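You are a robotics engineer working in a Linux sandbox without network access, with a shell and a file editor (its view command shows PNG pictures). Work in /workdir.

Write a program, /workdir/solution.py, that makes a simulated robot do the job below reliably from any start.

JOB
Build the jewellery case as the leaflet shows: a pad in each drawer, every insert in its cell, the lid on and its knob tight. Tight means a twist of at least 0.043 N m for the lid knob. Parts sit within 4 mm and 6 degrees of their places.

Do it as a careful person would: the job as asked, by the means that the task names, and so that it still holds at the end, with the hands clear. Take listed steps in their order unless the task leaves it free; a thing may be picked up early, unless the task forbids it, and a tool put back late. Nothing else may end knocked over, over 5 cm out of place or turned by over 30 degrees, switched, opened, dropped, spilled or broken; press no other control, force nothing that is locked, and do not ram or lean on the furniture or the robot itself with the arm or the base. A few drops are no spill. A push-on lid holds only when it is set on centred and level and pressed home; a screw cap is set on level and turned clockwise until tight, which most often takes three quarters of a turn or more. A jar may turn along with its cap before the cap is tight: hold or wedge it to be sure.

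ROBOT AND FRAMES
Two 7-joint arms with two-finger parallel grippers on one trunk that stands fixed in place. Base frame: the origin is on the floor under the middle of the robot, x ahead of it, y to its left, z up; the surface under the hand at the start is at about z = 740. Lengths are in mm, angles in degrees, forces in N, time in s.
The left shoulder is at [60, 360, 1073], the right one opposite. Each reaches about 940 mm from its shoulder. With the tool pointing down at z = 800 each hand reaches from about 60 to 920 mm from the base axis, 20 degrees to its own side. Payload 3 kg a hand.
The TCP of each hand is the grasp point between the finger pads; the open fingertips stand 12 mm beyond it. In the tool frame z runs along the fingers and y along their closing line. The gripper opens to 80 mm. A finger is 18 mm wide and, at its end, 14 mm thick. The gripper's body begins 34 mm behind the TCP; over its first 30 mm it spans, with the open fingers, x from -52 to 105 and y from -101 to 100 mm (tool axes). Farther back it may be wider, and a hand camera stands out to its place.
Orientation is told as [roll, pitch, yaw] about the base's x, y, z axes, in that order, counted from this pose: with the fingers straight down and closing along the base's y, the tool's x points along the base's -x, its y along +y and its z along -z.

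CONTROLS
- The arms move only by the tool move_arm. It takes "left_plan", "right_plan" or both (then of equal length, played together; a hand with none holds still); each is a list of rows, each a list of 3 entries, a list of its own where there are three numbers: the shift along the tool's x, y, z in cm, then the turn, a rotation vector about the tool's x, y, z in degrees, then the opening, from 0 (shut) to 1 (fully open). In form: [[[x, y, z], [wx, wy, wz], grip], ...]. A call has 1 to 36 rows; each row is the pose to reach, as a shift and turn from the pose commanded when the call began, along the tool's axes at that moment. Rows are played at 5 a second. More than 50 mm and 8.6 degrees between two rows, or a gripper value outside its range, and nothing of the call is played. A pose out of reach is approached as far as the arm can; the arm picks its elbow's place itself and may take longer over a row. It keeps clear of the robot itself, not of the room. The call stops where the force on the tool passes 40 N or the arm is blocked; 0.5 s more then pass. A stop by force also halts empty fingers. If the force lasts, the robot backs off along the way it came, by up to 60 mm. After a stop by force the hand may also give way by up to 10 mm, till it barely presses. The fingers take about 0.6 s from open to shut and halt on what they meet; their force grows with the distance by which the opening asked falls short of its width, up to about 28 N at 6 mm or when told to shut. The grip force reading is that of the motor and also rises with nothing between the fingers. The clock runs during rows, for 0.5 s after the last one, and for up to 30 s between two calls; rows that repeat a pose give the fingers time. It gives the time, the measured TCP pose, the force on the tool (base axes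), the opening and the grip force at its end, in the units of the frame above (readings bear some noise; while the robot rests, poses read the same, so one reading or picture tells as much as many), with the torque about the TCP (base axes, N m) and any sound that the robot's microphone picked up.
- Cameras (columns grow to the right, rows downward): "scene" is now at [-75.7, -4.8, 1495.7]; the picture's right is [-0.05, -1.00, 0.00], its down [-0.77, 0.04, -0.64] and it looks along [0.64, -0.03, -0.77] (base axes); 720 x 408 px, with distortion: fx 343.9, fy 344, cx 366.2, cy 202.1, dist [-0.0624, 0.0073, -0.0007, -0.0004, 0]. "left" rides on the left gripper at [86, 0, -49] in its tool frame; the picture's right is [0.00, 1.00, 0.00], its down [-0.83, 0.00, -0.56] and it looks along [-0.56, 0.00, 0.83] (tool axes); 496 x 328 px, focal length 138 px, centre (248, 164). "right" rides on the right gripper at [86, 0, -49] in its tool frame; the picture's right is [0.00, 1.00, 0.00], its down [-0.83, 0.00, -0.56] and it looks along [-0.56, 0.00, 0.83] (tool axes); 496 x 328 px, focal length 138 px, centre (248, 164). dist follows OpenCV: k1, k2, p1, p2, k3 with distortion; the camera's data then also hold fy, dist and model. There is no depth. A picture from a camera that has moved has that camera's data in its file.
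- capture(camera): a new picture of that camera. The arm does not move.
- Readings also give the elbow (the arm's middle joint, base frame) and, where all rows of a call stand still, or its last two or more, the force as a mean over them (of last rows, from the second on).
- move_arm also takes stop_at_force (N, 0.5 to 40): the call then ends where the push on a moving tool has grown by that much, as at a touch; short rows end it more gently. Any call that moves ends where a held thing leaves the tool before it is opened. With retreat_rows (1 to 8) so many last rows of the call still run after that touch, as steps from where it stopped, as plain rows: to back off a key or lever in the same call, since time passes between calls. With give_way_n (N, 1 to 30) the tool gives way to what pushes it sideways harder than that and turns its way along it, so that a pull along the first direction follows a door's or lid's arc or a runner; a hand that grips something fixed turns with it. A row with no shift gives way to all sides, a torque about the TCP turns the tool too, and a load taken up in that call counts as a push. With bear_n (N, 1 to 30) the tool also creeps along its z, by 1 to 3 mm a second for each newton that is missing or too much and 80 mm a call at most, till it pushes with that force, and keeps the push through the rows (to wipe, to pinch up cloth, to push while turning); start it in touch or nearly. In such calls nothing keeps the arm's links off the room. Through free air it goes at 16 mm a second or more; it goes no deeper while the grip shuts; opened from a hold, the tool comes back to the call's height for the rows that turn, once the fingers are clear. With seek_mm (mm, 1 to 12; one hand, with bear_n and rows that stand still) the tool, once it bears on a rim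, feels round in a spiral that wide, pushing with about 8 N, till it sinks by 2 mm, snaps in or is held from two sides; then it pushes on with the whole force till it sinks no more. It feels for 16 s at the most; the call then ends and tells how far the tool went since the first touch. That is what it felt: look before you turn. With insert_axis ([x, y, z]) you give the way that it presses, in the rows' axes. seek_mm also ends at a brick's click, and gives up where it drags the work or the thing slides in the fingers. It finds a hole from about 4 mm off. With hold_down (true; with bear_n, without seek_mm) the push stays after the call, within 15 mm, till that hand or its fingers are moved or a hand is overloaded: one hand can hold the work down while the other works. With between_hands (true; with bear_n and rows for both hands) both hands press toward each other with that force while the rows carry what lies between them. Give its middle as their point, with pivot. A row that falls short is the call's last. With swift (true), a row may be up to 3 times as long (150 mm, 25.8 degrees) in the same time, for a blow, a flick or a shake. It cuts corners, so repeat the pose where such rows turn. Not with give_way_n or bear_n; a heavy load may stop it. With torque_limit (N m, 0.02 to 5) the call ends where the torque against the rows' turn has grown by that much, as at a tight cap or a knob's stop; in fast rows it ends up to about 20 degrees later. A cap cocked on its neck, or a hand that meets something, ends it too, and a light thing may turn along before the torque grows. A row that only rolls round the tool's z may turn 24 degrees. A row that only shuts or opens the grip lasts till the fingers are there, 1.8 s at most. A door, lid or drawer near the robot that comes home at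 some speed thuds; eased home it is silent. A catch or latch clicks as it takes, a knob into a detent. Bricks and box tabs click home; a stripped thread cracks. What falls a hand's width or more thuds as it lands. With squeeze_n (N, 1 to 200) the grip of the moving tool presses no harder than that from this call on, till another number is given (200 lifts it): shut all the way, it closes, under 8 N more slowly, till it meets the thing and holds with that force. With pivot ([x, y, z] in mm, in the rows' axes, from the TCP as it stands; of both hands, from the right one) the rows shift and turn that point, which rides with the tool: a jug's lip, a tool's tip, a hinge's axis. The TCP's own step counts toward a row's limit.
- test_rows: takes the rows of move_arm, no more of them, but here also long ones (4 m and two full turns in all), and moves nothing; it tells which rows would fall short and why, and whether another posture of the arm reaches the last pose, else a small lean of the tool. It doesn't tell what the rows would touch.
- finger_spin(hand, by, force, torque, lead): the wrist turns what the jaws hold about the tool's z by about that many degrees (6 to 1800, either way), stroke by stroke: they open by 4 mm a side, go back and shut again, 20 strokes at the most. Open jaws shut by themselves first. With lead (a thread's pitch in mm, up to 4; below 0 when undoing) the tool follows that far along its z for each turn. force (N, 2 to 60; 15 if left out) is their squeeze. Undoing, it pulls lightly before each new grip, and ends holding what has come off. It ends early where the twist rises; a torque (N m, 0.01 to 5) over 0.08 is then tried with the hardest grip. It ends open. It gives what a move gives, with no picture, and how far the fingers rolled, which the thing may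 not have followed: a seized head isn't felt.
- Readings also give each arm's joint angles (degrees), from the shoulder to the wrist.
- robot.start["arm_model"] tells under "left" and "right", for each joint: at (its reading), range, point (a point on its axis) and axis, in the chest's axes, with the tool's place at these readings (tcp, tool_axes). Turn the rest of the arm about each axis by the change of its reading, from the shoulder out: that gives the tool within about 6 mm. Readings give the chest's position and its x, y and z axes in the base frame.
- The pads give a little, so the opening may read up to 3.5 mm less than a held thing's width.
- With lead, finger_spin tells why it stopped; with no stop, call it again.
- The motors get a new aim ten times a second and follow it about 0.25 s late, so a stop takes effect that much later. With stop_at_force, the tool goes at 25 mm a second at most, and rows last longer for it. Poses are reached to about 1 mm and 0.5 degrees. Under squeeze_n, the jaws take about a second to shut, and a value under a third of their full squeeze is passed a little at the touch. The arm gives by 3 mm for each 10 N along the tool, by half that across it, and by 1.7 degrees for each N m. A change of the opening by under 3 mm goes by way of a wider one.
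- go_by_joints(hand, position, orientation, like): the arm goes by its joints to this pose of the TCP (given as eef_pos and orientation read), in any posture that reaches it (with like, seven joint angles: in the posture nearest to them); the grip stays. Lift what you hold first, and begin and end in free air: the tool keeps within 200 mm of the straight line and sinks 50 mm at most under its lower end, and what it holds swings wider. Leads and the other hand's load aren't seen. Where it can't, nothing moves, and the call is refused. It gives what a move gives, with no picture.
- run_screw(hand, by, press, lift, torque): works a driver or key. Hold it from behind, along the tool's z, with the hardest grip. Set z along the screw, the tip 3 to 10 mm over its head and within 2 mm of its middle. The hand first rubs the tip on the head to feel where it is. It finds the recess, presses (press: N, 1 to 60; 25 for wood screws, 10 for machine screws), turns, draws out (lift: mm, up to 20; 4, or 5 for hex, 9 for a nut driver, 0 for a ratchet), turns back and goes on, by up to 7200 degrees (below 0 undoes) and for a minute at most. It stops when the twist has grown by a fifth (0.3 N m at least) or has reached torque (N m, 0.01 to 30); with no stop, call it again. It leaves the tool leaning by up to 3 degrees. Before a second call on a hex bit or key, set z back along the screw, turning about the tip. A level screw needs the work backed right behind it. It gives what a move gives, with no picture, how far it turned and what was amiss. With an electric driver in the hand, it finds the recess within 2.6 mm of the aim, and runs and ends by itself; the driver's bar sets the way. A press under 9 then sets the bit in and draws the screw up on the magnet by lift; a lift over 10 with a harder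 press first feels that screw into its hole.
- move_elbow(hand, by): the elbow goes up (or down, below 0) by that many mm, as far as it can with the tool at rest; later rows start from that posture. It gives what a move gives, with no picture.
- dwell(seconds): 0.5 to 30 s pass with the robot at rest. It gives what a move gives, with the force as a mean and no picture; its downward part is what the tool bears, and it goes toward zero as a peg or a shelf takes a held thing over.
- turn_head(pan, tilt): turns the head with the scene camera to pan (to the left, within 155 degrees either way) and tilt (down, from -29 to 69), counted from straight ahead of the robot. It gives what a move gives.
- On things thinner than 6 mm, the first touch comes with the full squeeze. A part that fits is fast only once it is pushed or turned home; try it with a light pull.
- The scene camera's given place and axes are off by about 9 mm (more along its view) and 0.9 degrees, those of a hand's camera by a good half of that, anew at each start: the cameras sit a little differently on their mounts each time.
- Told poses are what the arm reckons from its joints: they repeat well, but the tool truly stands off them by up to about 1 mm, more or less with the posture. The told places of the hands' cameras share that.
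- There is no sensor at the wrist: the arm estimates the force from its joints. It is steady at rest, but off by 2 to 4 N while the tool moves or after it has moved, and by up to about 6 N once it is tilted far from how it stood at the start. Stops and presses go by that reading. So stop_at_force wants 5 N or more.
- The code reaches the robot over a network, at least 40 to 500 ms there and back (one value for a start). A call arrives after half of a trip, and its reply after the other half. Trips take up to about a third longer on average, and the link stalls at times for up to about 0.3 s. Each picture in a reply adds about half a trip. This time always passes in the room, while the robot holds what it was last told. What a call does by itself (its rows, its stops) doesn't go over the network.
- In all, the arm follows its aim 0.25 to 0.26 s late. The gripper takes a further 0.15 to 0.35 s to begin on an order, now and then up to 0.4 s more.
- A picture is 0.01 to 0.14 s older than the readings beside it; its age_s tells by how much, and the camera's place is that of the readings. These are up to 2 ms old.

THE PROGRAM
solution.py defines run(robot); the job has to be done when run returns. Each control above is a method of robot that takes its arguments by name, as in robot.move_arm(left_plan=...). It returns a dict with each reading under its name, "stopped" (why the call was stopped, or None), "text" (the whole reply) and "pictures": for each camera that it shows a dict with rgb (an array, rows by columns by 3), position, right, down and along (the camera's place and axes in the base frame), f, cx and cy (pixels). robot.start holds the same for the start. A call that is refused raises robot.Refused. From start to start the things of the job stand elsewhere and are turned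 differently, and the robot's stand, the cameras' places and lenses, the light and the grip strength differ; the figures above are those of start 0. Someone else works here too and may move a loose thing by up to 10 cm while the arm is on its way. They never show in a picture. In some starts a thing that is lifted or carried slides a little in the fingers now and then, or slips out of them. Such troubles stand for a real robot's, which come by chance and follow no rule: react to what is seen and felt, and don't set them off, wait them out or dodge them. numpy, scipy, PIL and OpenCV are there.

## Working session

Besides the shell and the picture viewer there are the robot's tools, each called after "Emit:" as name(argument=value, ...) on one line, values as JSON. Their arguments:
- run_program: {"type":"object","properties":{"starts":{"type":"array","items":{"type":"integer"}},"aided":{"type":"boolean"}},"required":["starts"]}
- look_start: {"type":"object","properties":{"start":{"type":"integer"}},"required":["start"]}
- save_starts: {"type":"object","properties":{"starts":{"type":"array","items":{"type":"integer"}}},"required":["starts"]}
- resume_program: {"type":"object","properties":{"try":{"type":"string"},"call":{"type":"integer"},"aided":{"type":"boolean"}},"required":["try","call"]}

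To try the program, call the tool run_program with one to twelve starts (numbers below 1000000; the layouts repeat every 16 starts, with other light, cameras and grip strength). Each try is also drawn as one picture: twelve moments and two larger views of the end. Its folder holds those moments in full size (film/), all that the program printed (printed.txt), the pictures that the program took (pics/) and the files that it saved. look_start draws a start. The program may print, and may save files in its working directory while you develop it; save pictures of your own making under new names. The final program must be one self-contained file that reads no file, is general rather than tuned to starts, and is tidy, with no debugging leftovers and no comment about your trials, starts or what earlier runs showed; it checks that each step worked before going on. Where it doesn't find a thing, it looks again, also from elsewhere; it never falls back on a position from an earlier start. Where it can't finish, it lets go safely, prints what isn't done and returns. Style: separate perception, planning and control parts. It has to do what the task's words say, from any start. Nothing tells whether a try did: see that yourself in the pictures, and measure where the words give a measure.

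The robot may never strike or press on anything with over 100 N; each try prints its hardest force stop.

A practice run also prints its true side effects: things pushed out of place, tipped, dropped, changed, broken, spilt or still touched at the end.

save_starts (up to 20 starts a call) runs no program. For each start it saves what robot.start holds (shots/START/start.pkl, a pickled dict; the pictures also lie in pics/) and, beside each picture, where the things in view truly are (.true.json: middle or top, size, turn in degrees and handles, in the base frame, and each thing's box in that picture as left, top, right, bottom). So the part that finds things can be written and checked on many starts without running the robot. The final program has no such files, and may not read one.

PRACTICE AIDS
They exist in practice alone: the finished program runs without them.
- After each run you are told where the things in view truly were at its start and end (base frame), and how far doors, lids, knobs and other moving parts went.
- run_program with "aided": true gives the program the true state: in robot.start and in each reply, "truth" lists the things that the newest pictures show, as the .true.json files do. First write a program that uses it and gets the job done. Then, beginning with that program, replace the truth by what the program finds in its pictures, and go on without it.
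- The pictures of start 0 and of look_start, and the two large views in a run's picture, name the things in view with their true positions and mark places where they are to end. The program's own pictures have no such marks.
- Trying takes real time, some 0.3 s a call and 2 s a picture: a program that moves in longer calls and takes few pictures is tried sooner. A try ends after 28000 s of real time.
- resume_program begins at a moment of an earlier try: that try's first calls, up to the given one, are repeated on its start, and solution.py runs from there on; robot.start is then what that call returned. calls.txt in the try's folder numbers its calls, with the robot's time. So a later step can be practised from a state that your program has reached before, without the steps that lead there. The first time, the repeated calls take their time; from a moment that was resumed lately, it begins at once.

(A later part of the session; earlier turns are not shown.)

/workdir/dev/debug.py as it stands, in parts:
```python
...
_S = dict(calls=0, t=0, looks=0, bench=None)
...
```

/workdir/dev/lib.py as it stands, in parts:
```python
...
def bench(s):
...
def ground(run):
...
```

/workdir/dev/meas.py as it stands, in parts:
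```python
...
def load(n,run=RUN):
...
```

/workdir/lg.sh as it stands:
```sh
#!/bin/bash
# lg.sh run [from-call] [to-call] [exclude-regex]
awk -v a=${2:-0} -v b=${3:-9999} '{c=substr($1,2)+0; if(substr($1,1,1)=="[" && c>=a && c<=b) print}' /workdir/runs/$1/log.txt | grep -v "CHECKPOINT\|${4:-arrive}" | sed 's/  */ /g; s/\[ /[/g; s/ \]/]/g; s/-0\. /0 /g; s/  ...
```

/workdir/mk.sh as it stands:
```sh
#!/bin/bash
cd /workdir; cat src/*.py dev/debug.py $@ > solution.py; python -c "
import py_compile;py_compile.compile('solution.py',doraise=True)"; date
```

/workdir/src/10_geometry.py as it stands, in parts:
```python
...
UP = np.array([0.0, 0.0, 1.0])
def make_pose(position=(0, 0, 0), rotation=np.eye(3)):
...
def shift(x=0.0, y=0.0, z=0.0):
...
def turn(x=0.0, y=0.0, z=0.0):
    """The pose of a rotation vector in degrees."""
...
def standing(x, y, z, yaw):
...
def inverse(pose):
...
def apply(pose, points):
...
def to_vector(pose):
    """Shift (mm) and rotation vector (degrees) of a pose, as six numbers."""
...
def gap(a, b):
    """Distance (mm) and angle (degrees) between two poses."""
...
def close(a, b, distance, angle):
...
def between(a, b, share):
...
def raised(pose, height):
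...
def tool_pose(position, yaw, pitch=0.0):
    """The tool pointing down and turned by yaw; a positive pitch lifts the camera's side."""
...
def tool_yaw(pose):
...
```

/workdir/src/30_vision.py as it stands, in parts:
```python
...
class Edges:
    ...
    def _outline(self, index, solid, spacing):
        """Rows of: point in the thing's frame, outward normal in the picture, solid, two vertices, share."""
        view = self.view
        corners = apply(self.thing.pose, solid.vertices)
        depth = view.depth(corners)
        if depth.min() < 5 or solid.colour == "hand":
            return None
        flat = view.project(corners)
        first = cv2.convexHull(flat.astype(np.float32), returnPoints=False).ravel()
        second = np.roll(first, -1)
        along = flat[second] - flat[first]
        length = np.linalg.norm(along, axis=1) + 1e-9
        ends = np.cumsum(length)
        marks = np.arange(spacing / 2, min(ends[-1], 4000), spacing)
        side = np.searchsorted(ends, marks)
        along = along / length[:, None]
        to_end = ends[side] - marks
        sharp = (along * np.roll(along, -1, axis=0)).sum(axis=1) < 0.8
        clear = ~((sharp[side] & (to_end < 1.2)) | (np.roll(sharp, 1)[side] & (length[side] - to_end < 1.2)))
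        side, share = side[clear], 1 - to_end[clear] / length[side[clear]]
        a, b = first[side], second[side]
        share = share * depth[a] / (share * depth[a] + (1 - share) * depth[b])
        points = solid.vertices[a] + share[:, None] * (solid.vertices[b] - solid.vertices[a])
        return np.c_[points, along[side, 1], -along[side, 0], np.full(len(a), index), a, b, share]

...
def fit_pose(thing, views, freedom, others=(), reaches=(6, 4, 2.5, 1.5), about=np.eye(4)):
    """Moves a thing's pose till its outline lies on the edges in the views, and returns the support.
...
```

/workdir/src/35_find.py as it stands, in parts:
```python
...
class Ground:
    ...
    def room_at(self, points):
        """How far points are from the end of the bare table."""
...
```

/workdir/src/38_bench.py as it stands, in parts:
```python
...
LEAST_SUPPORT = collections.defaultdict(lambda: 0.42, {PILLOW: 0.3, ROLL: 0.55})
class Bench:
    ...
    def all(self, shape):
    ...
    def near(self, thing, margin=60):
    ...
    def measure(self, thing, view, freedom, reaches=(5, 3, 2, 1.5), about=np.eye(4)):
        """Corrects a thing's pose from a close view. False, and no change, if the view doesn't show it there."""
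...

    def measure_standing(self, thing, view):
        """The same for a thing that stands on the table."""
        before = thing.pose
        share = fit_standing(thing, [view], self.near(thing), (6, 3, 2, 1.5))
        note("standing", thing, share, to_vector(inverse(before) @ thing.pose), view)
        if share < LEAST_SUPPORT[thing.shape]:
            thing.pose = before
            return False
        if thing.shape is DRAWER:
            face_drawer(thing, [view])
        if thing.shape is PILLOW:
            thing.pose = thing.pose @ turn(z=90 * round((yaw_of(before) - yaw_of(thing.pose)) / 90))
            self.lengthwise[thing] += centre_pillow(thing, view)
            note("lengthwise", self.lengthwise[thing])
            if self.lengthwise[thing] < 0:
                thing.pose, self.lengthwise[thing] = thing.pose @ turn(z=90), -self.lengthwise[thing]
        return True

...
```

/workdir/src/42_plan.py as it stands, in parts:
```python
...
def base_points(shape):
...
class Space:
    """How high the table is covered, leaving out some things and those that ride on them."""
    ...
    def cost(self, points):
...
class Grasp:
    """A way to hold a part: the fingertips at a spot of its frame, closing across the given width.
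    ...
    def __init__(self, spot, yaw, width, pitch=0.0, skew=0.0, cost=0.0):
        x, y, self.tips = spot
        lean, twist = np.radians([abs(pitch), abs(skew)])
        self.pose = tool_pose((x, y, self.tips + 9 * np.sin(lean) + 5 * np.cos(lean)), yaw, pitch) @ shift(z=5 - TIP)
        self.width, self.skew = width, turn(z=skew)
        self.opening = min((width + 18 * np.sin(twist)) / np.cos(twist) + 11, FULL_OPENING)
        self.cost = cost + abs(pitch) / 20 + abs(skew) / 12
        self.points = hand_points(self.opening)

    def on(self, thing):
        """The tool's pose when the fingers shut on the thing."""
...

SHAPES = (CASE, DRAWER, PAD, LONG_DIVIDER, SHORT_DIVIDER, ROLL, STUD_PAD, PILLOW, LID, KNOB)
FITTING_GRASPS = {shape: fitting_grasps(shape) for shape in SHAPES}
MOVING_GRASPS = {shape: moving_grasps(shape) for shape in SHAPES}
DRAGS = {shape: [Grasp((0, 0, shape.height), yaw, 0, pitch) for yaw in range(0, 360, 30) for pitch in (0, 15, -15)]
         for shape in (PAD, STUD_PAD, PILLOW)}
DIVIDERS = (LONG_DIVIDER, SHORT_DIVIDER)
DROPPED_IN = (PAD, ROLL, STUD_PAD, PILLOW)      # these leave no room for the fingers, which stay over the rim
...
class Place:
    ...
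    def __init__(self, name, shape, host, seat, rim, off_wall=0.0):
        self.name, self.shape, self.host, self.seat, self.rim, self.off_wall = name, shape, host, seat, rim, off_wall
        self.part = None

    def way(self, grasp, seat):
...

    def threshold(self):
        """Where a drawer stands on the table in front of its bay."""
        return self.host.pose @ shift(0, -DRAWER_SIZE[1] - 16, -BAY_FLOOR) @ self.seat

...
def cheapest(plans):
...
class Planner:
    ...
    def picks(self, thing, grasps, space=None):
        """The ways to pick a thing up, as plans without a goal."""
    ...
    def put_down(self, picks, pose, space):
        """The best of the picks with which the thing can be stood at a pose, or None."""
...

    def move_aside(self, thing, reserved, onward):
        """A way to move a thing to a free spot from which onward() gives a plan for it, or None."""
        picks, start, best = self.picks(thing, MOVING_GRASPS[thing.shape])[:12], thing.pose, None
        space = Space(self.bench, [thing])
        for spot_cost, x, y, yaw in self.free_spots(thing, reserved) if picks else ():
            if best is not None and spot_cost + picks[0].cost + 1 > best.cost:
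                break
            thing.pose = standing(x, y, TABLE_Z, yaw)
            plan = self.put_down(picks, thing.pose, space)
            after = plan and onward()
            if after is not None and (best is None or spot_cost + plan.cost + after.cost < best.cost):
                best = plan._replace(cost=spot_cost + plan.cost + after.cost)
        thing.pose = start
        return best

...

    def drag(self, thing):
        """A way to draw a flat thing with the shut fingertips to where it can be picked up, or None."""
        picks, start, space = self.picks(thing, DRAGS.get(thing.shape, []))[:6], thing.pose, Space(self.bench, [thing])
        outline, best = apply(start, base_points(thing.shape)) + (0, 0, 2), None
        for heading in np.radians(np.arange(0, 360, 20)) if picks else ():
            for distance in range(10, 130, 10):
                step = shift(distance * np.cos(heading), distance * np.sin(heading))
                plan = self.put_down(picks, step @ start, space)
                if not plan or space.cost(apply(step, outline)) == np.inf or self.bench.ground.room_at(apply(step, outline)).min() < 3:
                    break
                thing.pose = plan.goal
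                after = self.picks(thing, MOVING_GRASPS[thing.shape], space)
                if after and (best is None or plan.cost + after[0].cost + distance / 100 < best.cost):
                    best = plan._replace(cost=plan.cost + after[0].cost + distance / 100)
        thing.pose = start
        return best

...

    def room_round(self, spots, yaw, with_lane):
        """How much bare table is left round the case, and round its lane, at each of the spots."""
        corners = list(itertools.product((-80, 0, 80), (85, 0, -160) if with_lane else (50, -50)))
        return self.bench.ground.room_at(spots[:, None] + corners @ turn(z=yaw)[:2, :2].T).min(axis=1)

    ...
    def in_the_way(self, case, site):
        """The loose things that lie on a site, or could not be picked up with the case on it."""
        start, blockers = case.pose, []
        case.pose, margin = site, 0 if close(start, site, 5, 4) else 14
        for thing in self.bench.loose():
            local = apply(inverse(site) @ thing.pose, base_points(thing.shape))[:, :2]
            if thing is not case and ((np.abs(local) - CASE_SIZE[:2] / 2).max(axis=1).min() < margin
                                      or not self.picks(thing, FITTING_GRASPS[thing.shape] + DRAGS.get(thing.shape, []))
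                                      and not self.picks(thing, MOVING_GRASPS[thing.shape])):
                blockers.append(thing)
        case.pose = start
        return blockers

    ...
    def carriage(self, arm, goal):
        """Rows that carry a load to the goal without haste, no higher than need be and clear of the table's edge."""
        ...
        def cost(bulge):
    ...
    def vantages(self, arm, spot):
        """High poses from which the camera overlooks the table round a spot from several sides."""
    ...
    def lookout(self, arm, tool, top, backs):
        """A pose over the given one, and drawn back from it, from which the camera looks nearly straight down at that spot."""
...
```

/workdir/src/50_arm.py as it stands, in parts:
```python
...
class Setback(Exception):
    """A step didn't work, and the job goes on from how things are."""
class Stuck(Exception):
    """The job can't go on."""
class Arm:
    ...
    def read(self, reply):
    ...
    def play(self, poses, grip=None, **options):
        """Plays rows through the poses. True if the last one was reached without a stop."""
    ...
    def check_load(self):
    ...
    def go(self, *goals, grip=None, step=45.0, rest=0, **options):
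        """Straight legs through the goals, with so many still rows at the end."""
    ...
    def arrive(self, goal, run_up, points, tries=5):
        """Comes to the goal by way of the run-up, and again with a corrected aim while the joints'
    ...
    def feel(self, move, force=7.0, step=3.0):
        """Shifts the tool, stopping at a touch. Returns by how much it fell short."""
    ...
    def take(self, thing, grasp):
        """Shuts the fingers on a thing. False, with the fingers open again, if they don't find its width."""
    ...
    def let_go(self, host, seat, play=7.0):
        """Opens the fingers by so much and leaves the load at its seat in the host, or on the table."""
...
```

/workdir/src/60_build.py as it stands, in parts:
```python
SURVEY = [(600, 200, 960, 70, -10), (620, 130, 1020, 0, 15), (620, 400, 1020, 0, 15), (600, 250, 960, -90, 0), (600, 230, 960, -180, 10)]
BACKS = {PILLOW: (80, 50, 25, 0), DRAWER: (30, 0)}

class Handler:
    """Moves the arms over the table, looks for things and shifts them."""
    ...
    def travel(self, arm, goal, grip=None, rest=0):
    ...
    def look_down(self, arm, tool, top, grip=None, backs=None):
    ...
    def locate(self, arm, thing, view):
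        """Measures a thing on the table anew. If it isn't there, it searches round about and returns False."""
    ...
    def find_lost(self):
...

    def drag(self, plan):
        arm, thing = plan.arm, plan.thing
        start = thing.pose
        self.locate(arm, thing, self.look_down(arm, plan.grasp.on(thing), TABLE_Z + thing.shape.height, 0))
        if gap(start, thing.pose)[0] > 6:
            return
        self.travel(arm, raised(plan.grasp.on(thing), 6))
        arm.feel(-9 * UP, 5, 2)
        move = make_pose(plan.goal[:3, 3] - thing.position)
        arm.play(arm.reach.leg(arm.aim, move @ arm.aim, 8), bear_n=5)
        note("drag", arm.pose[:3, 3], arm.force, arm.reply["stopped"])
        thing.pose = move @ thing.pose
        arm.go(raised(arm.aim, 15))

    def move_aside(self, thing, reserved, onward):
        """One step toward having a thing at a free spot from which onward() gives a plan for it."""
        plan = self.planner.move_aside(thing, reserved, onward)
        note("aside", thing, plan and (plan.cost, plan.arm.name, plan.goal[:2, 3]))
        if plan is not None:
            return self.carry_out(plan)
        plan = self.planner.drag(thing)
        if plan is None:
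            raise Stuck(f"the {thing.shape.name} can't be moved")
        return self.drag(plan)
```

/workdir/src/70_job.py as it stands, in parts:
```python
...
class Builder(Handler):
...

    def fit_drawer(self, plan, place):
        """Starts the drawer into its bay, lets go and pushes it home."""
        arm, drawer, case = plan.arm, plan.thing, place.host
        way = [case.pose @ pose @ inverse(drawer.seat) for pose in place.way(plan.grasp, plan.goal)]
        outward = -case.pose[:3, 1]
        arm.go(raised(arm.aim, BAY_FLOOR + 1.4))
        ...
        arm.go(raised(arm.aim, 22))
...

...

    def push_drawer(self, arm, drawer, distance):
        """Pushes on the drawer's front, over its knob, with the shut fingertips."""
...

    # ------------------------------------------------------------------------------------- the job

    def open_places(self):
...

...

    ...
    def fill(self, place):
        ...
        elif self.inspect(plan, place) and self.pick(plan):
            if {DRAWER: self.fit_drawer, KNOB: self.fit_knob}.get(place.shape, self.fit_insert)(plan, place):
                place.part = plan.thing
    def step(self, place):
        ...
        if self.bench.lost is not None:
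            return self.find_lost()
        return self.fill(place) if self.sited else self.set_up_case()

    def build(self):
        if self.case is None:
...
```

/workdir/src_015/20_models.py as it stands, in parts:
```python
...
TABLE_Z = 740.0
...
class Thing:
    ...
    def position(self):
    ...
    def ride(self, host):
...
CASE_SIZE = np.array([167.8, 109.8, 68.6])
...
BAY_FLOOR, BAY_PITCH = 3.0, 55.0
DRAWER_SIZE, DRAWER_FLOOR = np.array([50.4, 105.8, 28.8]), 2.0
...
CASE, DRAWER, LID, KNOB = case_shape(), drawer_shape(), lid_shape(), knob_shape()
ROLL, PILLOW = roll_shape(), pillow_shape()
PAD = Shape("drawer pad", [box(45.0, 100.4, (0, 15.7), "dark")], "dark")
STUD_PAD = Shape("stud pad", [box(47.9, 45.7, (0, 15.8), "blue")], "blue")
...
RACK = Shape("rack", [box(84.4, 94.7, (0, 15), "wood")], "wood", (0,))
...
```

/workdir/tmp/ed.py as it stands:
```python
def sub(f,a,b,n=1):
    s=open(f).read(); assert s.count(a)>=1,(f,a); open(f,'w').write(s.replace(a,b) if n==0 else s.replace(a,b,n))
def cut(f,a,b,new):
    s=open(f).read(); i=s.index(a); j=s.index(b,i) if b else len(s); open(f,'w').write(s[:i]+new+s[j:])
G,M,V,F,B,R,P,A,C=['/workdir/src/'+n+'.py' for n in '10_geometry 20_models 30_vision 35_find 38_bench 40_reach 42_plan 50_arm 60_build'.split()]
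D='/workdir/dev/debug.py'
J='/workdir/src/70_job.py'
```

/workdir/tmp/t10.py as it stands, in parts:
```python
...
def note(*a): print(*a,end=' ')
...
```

```bash
cd /workdir && grep -h "STOPPED\|stops so far" runs/018_start24/log.txt | cut -c1-220 | head; W=170 ./lg.sh 018_start24 40 120 "JOINTS\|arrive\|measure" | head -50
```

```text
[297 694] STOPPED stopped in row 19 (right hand): the held thing left the tool; the commanded pose is now the measured one
[308 716] STOPPED stopped in row 16 (right hand): the held thing left the tool; the commanded pose is now the measured one
[463 1050] press 15 {} [ 439.3 -102.5  823.4] [-0.9 -3.8 13.6] (right joints allow a turn about the tool's z of: [310.0, -110.0],stops so far: 2, the hardest at 40 N)
[495 1146] spin [ 438.1 -102.8  832.8] None (stops so far: 2, the hardest at 40 N,fingers rolled: 360.0,strokes: 4)
[497 1197] spin [ 438.1 -102.   832.3] None (stops so far: 2, the hardest at 40 N,fingers rolled: 360.0,strokes: 8)
[499 1229] spin [ 439.2 -100.8  833.3] None (stops so far: 2, the hardest at 40 N,fingers rolled: 360.0,strokes: 4)
[501 1268] spin [ 439.2 -101.4  833.1] the twist at the wrist rose to the torque asked for (stops so far: 2, the hardest at 40 N,fingers rolled: 314.0,strokes: 5,stopped: the twist at the wrist rose to the torque asked f
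[503 1283] spin [ 438.9 -101.2  833.2] the twist at the wrist rose to the torque asked for (stops so far: 2, the hardest at 40 N,fingers rolled: 2.0,strokes: 2,stopped: the twist at the wrist rose to the torque asked for
40 feel [0 0 -12.3] [0.3 -0.3 -11.2] [0.8 0.8 -1.] False
44 standing case 0.78 [0.18 -0.11 0 0 0 -0.06] v13
46 feel [1.02 0.64 -29.5] [0.8 0.9 -29.6] [0.5 0.3 0.4] False
47 grip case 6.00 6 34.30
49 feel [0 0 -12.3] [0.8 0.1 -11.7] [1.7 -0.1 -1.6] False
51 fill a pad in a drawer (0.38,right,[570.53 150.62 740.])
53 standing drawer 0.91 [1.14 0.4 0 0 0 -0.02] v14
55 standing drawer pad 1.00 [-0.04 0.3 0 0 0 0.17] v15
57 feel [1.45 -0.24 -15.1] [0.4 -1.1 -15.3] [1.6 0.7 1.] False
58 grip drawer pad 44.40 45.00 34.70
61 TRUE drawer pad tool-axes [0.56 -0.32 -0.35] yaw -0.30 tilt 0
65 feel [0 0 -11.8] [-0.1 -0.5 -12.2] [0.6 -0.1 0.4] False
65 short -0.40
69 feel [0 0 -30.6] [0.6 0.1 -27.4] [0.4 0 -0.4] True
69 excess drawer pad 0.20
70 fill a pad in a drawer (0.00,left,[689.89 56.5 740.])
73 standing drawer 0.98 [-0.28 0.87 0 0 0 -0.12] v17
75 standing drawer pad 1.00 [-0.5 0.12 0 0 0 -0.24] v18
77 feel [-0.71 1.68 -17.7] [-0.7 1.5 -18.5] [-1.1 -0.1 2.1] False
78 grip drawer pad 44.40 45.00 33.50
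80 TRUE drawer pad tool-axes [-0.06 -0.42 -0.55] yaw 0.20 tilt 0
83 feel [0 0 -12.2] [-0.3 -0.1 -11.9] [-0.7 0.6 2.4] False
83 short 0.30
87 feel [0 0 -31.7] [-0.4 -0.1 -28.3] [-0.9 -0.7 2.1] True
87 excess drawer pad 0.40
88 fill a pad in a drawer None
88 aside drawer pad None
91 standing drawer pad 1.00 [0.49 0.18 0 0 0 -0.08] v20
93 feel [0 0 -9.] [0. -0.4 -8.9] [0.4 -1.4 2.2] False
94 drag [694.5 -64.6 768.] [4. -0.7 4.3] None
95 fill a pad in a drawer (1.84,left,[695.51 -66.22 740.])
98 standing drawer 0.99 [-0.3 -0.02 0 0 0 -0.08] v21
100 standing drawer pad 0.02 [0. -1.62 0 0 0 1.11] v22
100 search drawer pad ([716.15 -66.48 740.])
100 fill a pad in a drawer (2.49,left,[716.15 -66.48 740.])
102 standing drawer 1.00 [0.11 -0.18 0 0 0 -0.06] v23
104 standing drawer pad 1.00 [0.3 -0.04 0 0 0 0.06] v24
106 feel [-0.56 -0.53 -15.] [-1. -0.2 -15.3] [-1.6 0.8 0.5] False
107 grip drawer pad 44.40 45.00 33.70
109 TRUE drawer pad tool-axes [0.26 0.35 0.13] yaw -0.20 tilt 0
115 feel [0 0 -11.95] [-0.1 0.2 -11.8] [-0.5 -0.9 0.7] False
115 short 0.15
119 feel [0 0 -30.4] [0.5 -0.1 -27.] [0.4 -0.6 5.7] False
119 excess drawer pad 0.40
120 fill a drawer in its bay (0.00,left,[428.34 151.61 740.])
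```

```bash
cd /workdir && cp -r src src_018 && python - <<'E'
exec(open('/workdir/tmp/ed.py').read())
# --- finer outline sampling for small solids
sub(V,"        marks = np.arange(spacing / 2, min(ends[-1], 4000), spacing)\n","        spacing = np.clip(ends[-1] / 24, 1.0, spacing)\n        marks = np.arange(spacing / 2, min(ends[-1], 4000), spacing)\n")
# --- best of several guesses
sub(B,'''    def measure_standing(self, thing, view):''','''    def measure_among(self, thing, poses, view, freedom, reaches=(3, 2, 1.5)):
        """The same from the best of several guesses."""
        before, trials = thing.pose, []
        for thing.pose in poses:
            trials.append((fit_pose(thing, [view], np.array(freedom, float), self.near(thing), reaches), thing.pose))
        share, pose = max(trials, key=lambda trial: trial[0])
        note("among", thing, share, pose[:3, 3], view)
        thing.pose = pose if share >= LEAST_SUPPORT[thing.shape] else before
        return share >= LEAST_SUPPORT[thing.shape]

    def measure_standing(self, thing, view):''')
# --- places
sub(P,"        self.part = None\n","        self.part, self.begun = None, None\n")
sub(P,'''    def threshold(self):''','''    def drawn(self, out):
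        """The seat of a drawer that stands out of its bay by so much. Past its middle, its front sinks to the table."""
        sill = shift(0, -CASE_SIZE[1] / 2, BAY_FLOOR)
        slope = np.degrees(np.arcsin(BAY_FLOOR / out)) if out > DRAWER_SIZE[1] / 2 + 2 else 0
        return sill @ turn(x=slope) @ inverse(sill) @ shift(y=-out) @ self.seat

    def stands_out(self, pose):
        """By how much a drawer at that pose stands out of the bay."""
        return (self.seat - inverse(self.host.pose) @ pose)[1, 3]

    def threshold(self):''')
sub(P,'''DRAGS = {shape: [Grasp((0, 0, shape.height), yaw, 0, pitch) for yaw in range(0, 360, 30) for pitch in (0, 15, -15)]
         for shape in (PAD, STUD_PAD, PILLOW)}
''','''SHOVES = {shape: shoves(shape) for shape in SHAPES}
DRAWER_FRONT_GRASP = Grasp((0, -41, 17), 90, DRAWER_SIZE[0], pitch=-8)
''')
sub(P,'''SHAPES = (CASE,''','''def shoves(shape):
    """The shut fingertips just off the middle of a part's sides, from where they can push it over the table."""
    grasps = []
    for side, yaw, pitch in itertools.product((0, 90, 180, 270), (0, 90, 180, 270), (0, 15, -15, 30, -30)):
        fingers = 16 if yaw % 180 else 9 + shape.height * np.tan(np.radians(abs(pitch)))
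        x, y, _ = apply(turn(z=side), (shape.size[side // 90 % 2] / 2 + fingers + 5, 0, 0))
        grasps.append(Grasp((x, y, min(4, shape.height / 4)), side + yaw, 0, pitch))
    return grasps if shape in (PAD, ROLL, STUD_PAD, PILLOW) else []


SHAPES = (CASE,''')
cut(P,"    def drag(self, thing):","    def room_round",'''    def shove(self, thing):
        """A way to push a part with the shut fingertips to where it can be picked up, or None."""
        start, space, best = thing.pose, Space(self.bench, [thing]), None
        outline, tried = apply(start, base_points(thing.shape)) + (0, 0, 2), set()
        for pick in self.picks(thing, SHOVES[thing.shape], space):
            heading = -np.sign(pick.grasp.spot[:2].round())
            for distance in range(20, 170, 10) if (*heading, pick.arm) not in tried else ():
                goal = start @ shift(*heading * distance)
                plan, under = self.put_down([pick], goal, space), apply(goal @ inverse(start), outline)
                if not plan or space.cost(under) == np.inf or self.bench.ground.room_at(under).min() < 3:
                    break
                thing.pose = goal @ shift(*heading * -10)
                after = self.picks(thing, MOVING_GRASPS[thing.shape], space)
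                if after:
                    best = cheapest(filter(None, (best, plan._replace(cost=plan.cost + after[0].cost + distance / 100))))
                    tried.add((*heading, pick.arm))
            thing.pose = start
        return best

    def movable(self, thing):
        return bool(self.picks(thing, MOVING_GRASPS[thing.shape]) or self.shove(thing))

''')
sub(P,'''                                      or not self.picks(thing, FITTING_GRASPS[thing.shape] + DRAGS.get(thing.shape, []))
                                      and not self.picks(thing, MOVING_GRASPS[thing.shape])):''','''                                      or not self.picks(thing, FITTING_GRASPS[thing.shape]) and not self.movable(thing)):''')
sub(P,"        x, y, self.tips = spot\n","        x, y, self.tips = self.spot = np.array(spot, float)\n")
# --- control
cut(C,"    def drag(self, plan):","    def move_aside",'''    def shove(self, plan):
        """Pushes a thing over the table with the shut fingertips."""
        arm, thing = plan.arm, plan.thing
        start, drop = thing.pose, thing.shape.height + 4
        self.locate(arm, thing, self.look_down(arm, plan.grasp.on(thing), TABLE_Z + thing.shape.height, 60))
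        if not close(start, thing.pose, 6, 8):
            return
        self.travel(arm, raised(plan.grasp.on(thing), drop), 0, rest=2)
        if arm.feel(-drop * UP, 8, 5) < 2.5:
            move = plan.goal[:3, 3] - start[:3, 3]
            made = 1 - (arm.feel(move, 10, 5) + 5) / np.linalg.norm(move)
            thing.pose = make_pose(max(made, 0) * move) @ thing.pose
            arm.go(make_pose(-4 * move / np.linalg.norm(move)) @ arm.aim)
        arm.go(raised(arm.aim, drop))

''')
sub(C,"plan = self.planner.drag(thing)","plan = self.planner.shove(thing)")
sub(C,"return self.drag(plan)","return self.shove(plan)")
cut(J,"    def fit_drawer(self, plan, place):","    def push_drawer",'''    def start_drawer(self, plan, place):
        """Slides the drawer into its bay as far as the hand can go."""
        arm, drawer, case = plan.arm, plan.thing, place.host
        way = [case.pose @ pose @ inverse(drawer.seat) for pose in place.way(plan.grasp, plan.goal)]
        arm.go(raised(arm.aim, BAY_FLOOR + 1.4))
        arm.arrive(way[0], -8 * case.pose[:3, 1], apply(drawer.seat, DRAWER.vertices))
        rows = [between(a, b, k / count) for a, b, count in zip(way, way[1:], (4, 2, 5, 5)) for k in range(1, count + 1)]
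        arm.play([arm.aim @ inverse(way[0]) @ row for row in rows], stop_at_force=10)
        self.leave_drawer(arm, place)

    def leave_drawer(self, arm, place):
        note("drawer in", (inverse(place.host.pose) @ arm.load.pose)[:3, 3], arm.force, arm.reply["stopped"])
        place.begun = arm.load
        arm.let_go(place.host, place.drawn(place.stands_out(arm.load.pose)))
        arm.go(raised(arm.aim, 22))

    def drawer_out(self, arm, drawer, place):
        """Looks by how much a drawer stands out of its bay; infinite if it isn't in the bay."""
        case, left_at = place.host, drawer.pose
        front = place.host.pose @ tool_pose((place.seat[0, 3], -CASE_SIZE[1] / 2, 0), 90)
        view = self.look_down(arm, front, TABLE_Z + CASE_SIZE[2], 60, (30, 0))
        if not self.locate(arm, case, view):
            raise Setback("the case has moved")
        drawer.seat, freedom = place.drawn(max(place.stands_out(left_at), -1)), (0.3, 5, 0.3, 0, 0, 0.3)
        if self.bench.measure(drawer, view, freedom) or self.bench.measure_among(
                drawer, [case.pose @ place.drawn(out) for out in range(0, 96, 4)], view, freedom):
            note("out", place.stands_out(left_at), place.stands_out(drawer.pose))
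            return place.stands_out(drawer.pose)
        drawer.pose = left_at
        return np.inf

    def slide_drawer(self, arm, drawer, place):
        """Takes a drawer by its front, levels it and slides it on till the hand comes to the case."""
        goal = DRAWER_FRONT_GRASP.on(drawer)
        self.travel(arm, raised(goal, 18), DRAWER_FRONT_GRASP.opening, rest=1)
        if arm.feel(goal[:3, 3] - arm.pose[:3, 3], 8, 5) > 2.5 or not arm.take(drawer, DRAWER_FRONT_GRASP):
            arm.go(raised(arm.aim, 22))
            return
        outs = np.linspace(place.stands_out(drawer.pose), 31, 12)
        rows = [place.host.pose @ shift(0, -out, 1) @ place.seat @ inverse(drawer.seat) for out in outs]
        arm.play(rows[:1] + rows, stop_at_force=10)
        self.leave_drawer(arm, place)

''')
sub(J,'''    # ------------------------------------------------------------------------------------- the job
''','''    def shut_drawer(self, place):
        """One step toward having a drawer home that has been started into its bay."""
        drawer = place.begun
        arm = min(self.arms, key=lambda arm: arm.reach.cost(DRAWER_FRONT_GRASP.on(drawer)) + 2 * arm.parked)
        out = self.drawer_out(arm, drawer, place)
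        if out > DRAWER_SIZE[1] - 12:
            drawer.ride(None)
            self.bench.lost, place.begun = drawer, None
        elif out > 45:
            self.slide_drawer(arm, drawer, place)
        elif out > 2:
            self.push_drawer(arm, drawer, out)
        else:
            drawer.seat, place.part, place.begun = place.seat, drawer, None

    # ------------------------------------------------------------------------------------- the job
''')
sub(J,"{DRAWER: self.fit_drawer,","{DRAWER: self.start_drawer,")
sub(J,'''            return self.find_lost()
''','''            return self.find_lost()
        if place.begun is not None:
            return self.shut_drawer(place)
''')
sub(C,"BACKS = {PILLOW: (80, 50, 25, 0), DRAWER: (30, 0)}","BACKS = {PILLOW: (80, 50, 25, 0), DRAWER: (30, 0)}")
E
cat tmp/t10.py
```

```text
exec(open('/workdir/dev/lib.py').read())
def note(*a): print(*a,end=' ')
for s in map(int,sys.argv[1:]):
    b,st=bench(s); p=Planner(b,[FakeArm(st,n) for n in('left','right')]); case=b.all(CASE)[0]
    pl=leaflet_places(case,b.all(DRAWER),b.all(LID)[0]); t0=time.time()
    print(s,'nopick',[t.shape.name for t in b.loose() if not p.picks(t,MOVING_GRASPS[t.shape])],end=' ')
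    site=p.site(case,pl,True); print(round(time.time()-t0,1),'from',case.position[:2].round(),round(yaw_of(case.pose)),[t.shape.name for t in p.in_the_way(case,site)],"lane",[t.shape.name for t in p.in_lane(case,site)])
```

```bash
cd /workdir && python - <<'E'
exec(open('/workdir/tmp/ed.py').read())
cut(P,"    def shove(self, thing):","    def movable",'''    def shove(self, thing):
        """A way to push a part with the shut fingertips to where it can be picked up, or None."""
        start, space, plans = thing.pose, Space(self.bench, [thing]), []
        ways, outline = self.picks(thing, SHOVES[thing.shape], space), base_points(thing.shape) + (0, 0, 2)
        for heading in np.array([(1, 0), (-1, 0), (0, 1), (0, -1)]):
            picks = [pick for pick in ways if pick.grasp.spot[:2] @ heading < -1][:8]
            for distance in range(20, 170, 10):
                goal = start @ shift(*heading * distance)
                picks, under = [pick for pick in picks if self.put_down([pick], goal, space)], apply(goal, outline)
                if not picks or space.cost(under) == np.inf or self.bench.ground.room_at(under).min() < 3:
                    break
                thing.pose = goal @ shift(*heading * -10)
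                after = self.picks(thing, MOVING_GRASPS[thing.shape], space)
                if after:
                    plan = self.put_down(picks, goal, space)
                    plans.append(plan._replace(cost=plan.cost + after[0].cost + distance / 100))
        thing.pose = start
        return cheapest(plans)

''')
cut(J,"    def shut_drawer(self, place):","    # ------------------------------------------------------------------------------------- the job",'''    def shut_drawer(self, place):
        """Brings a drawer home that has been started into its bay."""
        drawer = place.begun
        arm = min(self.arms, key=lambda arm: arm.reach.cost(DRAWER_FRONT_GRASP.on(drawer)) + 2 * arm.parked)
        for tolerance in (2, 2, 2, 2.5, 3, 3.3):
            out = self.drawer_out(arm, drawer, place)
            if out < tolerance:
                drawer.seat, place.part, place.begun = place.seat, drawer, None
                return
            if out > DRAWER_SIZE[1] - 12:
                drawer.ride(None)
                self.bench.lost, place.begun = drawer, None
                return
            if out > 45:
                self.slide_drawer(arm, drawer, place)
            else:
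                self.push_drawer(arm, drawer, out)
        raise Stuck("a drawer jams in its bay")

''')
E
cat > dev/force.py <<'E'

FORCE, LATE = {}, 0.3
_rng = np.random.default_rng(int(time.time() * 1000) % 100000 + os.getpid())
_move = Handler.move
def _dev_move(self, arm, goal, grip=None, rest=0):
    if arm.load is not None and gap(arm.aim, goal)[0] > 60 and _rng.random() < FORCE.get(arm.load.shape.name, 0):
        rows = self.planner.carriage(arm, goal); n = len(rows)
        k = int(_rng.integers(max(3, n - 12), n)) if _rng.random() < LATE else int(_rng.integers(3, max(4, n - 6)))
        rows = rows + [rows[-1]] * 4
        if k > 28: arm.play(rows[:k - 20]); rows = rows[k - 20:]; k = 20
        steps = [to_vector(inverse(arm.aim) @ pose) for pose in rows[:k + 5]]
        plan = [[(s[:3] / 10).tolist(), s[3:].tolist(), 0 if i < k else min(1, (arm.grasp.width + 14) / 80)] for i, s in enumerate(steps)]
        note("FORCED", arm.load, k, n, (rows[k + 1] @ arm.load.seat)[:3, 3])
        arm.read(arm.robot.move_arm(**{arm.name + "_plan": plan})); arm.aim = arm.pose; arm.grip = arm.opening
        opening, arm.opening = arm.opening, 0.0
        try: arm.check_load()
        finally: arm.opening = opening
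    return _move(self, arm, goal, grip, rest)
Handler.move = _dev_move
E
cat > dev/data.py <<'E'

import copy
def _items():
    t = _S["reply"].get("truth") or []
    return t["things"] if isinstance(t, dict) else t
def _data_lost(self):
    thing, arm = self.bench.lost, next(arm for arm in self.arms if not arm.parked)
    spot, found, first = thing.position.copy(), None, _S["looks"]
    others = [o for o in self.bench.all(thing.shape) if o is not thing]
    self.bench.things.remove(thing); self.bench.lost = None
    def truth():
        c = [i for i in _items() if thing.shape.name in i["name"] and "centre" in i and all(np.linalg.norm(apply(o.pose, (0, 0, o.shape.height / 2)) - i["centre"]) > 9 for o in others)]
        return min(c, key=lambda i: np.linalg.norm(spot - i["centre"])) if c else None
    try:
        arm.go(raised(arm.aim, 25))
        for v in self.planner.vantages(arm, spot)[:3]:
            self.travel(arm, v, 70, rest=3); arm.look(); found = truth() or found
        far = _S["looks"]
        if found:
            n = 0
            for yaw in (0, 100, -100, 60, -60, 180):
                look = self.planner.lookout(arm, tool_pose(found["centre"], tool_yaw(arm.aim) + yaw), found["foot_top_z"][1], (50, 25, 0))
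                if arm.reach.cost(look) < np.inf and n < 2:
                    self.travel(arm, look, 70, rest=3); arm.look(); n += 1; found = truth() or found
    finally:
        note("DATA", thing.shape.name, first, _S["looks"], spot, found)
        pickle.dump(dict(shape=thing.shape.name, looks=(first, _S["looks"]), spot=spot, truth=found), open("drop%03d.pkl" % first, "wb"))
    place = next(p for p in self.open_places()); place.part = thing
    if found:
        thing.pose = standing(*found["centre"][:2], found["foot_top_z"][1] - thing.shape.height, found["yaw"])
        thing.shape = copy.copy(thing.shape); thing.ride(self.bench.all(RACK)[0]); self.bench.things.append(thing)
_find_lost = Handler.find_lost
Handler.find_lost = lambda self: _find_lost(self) if self.bench.lost.shape in (PAD, DRAWER, CASE) else _data_lost(self)
_p = float(_rng.choice([0.0, 1.0, 1.0]))
FORCE.update({"long divider": _p, "short divider": _p, "ring roll": 0.9, "stud pad": 0.9, "watch pillow": 0.9, "lid": 0.7, "knob": 1.0})
E
time python tmp/t10.py 0 1 2 3 4 5 6 7; ls tmp/bench*.pkl; ./mk.sh dev/force.py dev/data.py
```

```text
0 nopick [] site 14 10.04643297095894 (array([600.,   0.]), -15.000000000000002) 2.4 from [ 618. -116.] 87 ['drawer', 'drawer pad'] lane ['drawer']
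1 nopick [] site 14 8.11706247546265 (array([640., 100.]), 150.0) 2.4 from [712.  83.] -131 [] lane []
2 nopick [] site 14 12.302061993075252 (array([600.,   0.]), 150.0) 2.3 from [751.  15.] 171 ['drawer'] lane ['drawer', 'drawer pad']
3 nopick [] site 14 10.566666666666666 (array([560.,  20.]), -105.00000000000001) 2.4 from [695.  -9.] -147 ['drawer', 'drawer'] lane ['drawer', 'drawer']
4 nopick ['drawer pad'] site 14 13.27739153109038 (array([580., 120.]), 105.00000000000001) 5.1 from [ 707. -215.] -1 ['drawer pad'] lane ['drawer pad']
5 nopick [] site 14 10.977565732194666 (array([600., -20.]), 165.0) 2.4 from [768. 106.] 85 ['drawer pad', 'ring roll'] lane ['drawer pad']
6 nopick ['drawer pad'] site 14 7.500000000000001 (array([400., -80.]), 180.0) 3.0 from [445. -12.] 106 [] lane []
7 nopick ['drawer pad'] site 14 12.68606340086832 (array([560.,  60.]), 15.000000000000002) 2.7 from [663. -49.] -179 ['drawer'] lane ['drawer']
tmp/bench0.pkl
tmp/bench1.pkl
tmp/bench2.pkl
tmp/bench3.pkl
tmp/bench4.pkl
tmp/bench5.pkl
tmp/bench6.pkl
tmp/bench7.pkl
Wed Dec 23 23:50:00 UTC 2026
real	0m23.897s
user	0m23.881s
sys	0m0.120s
```

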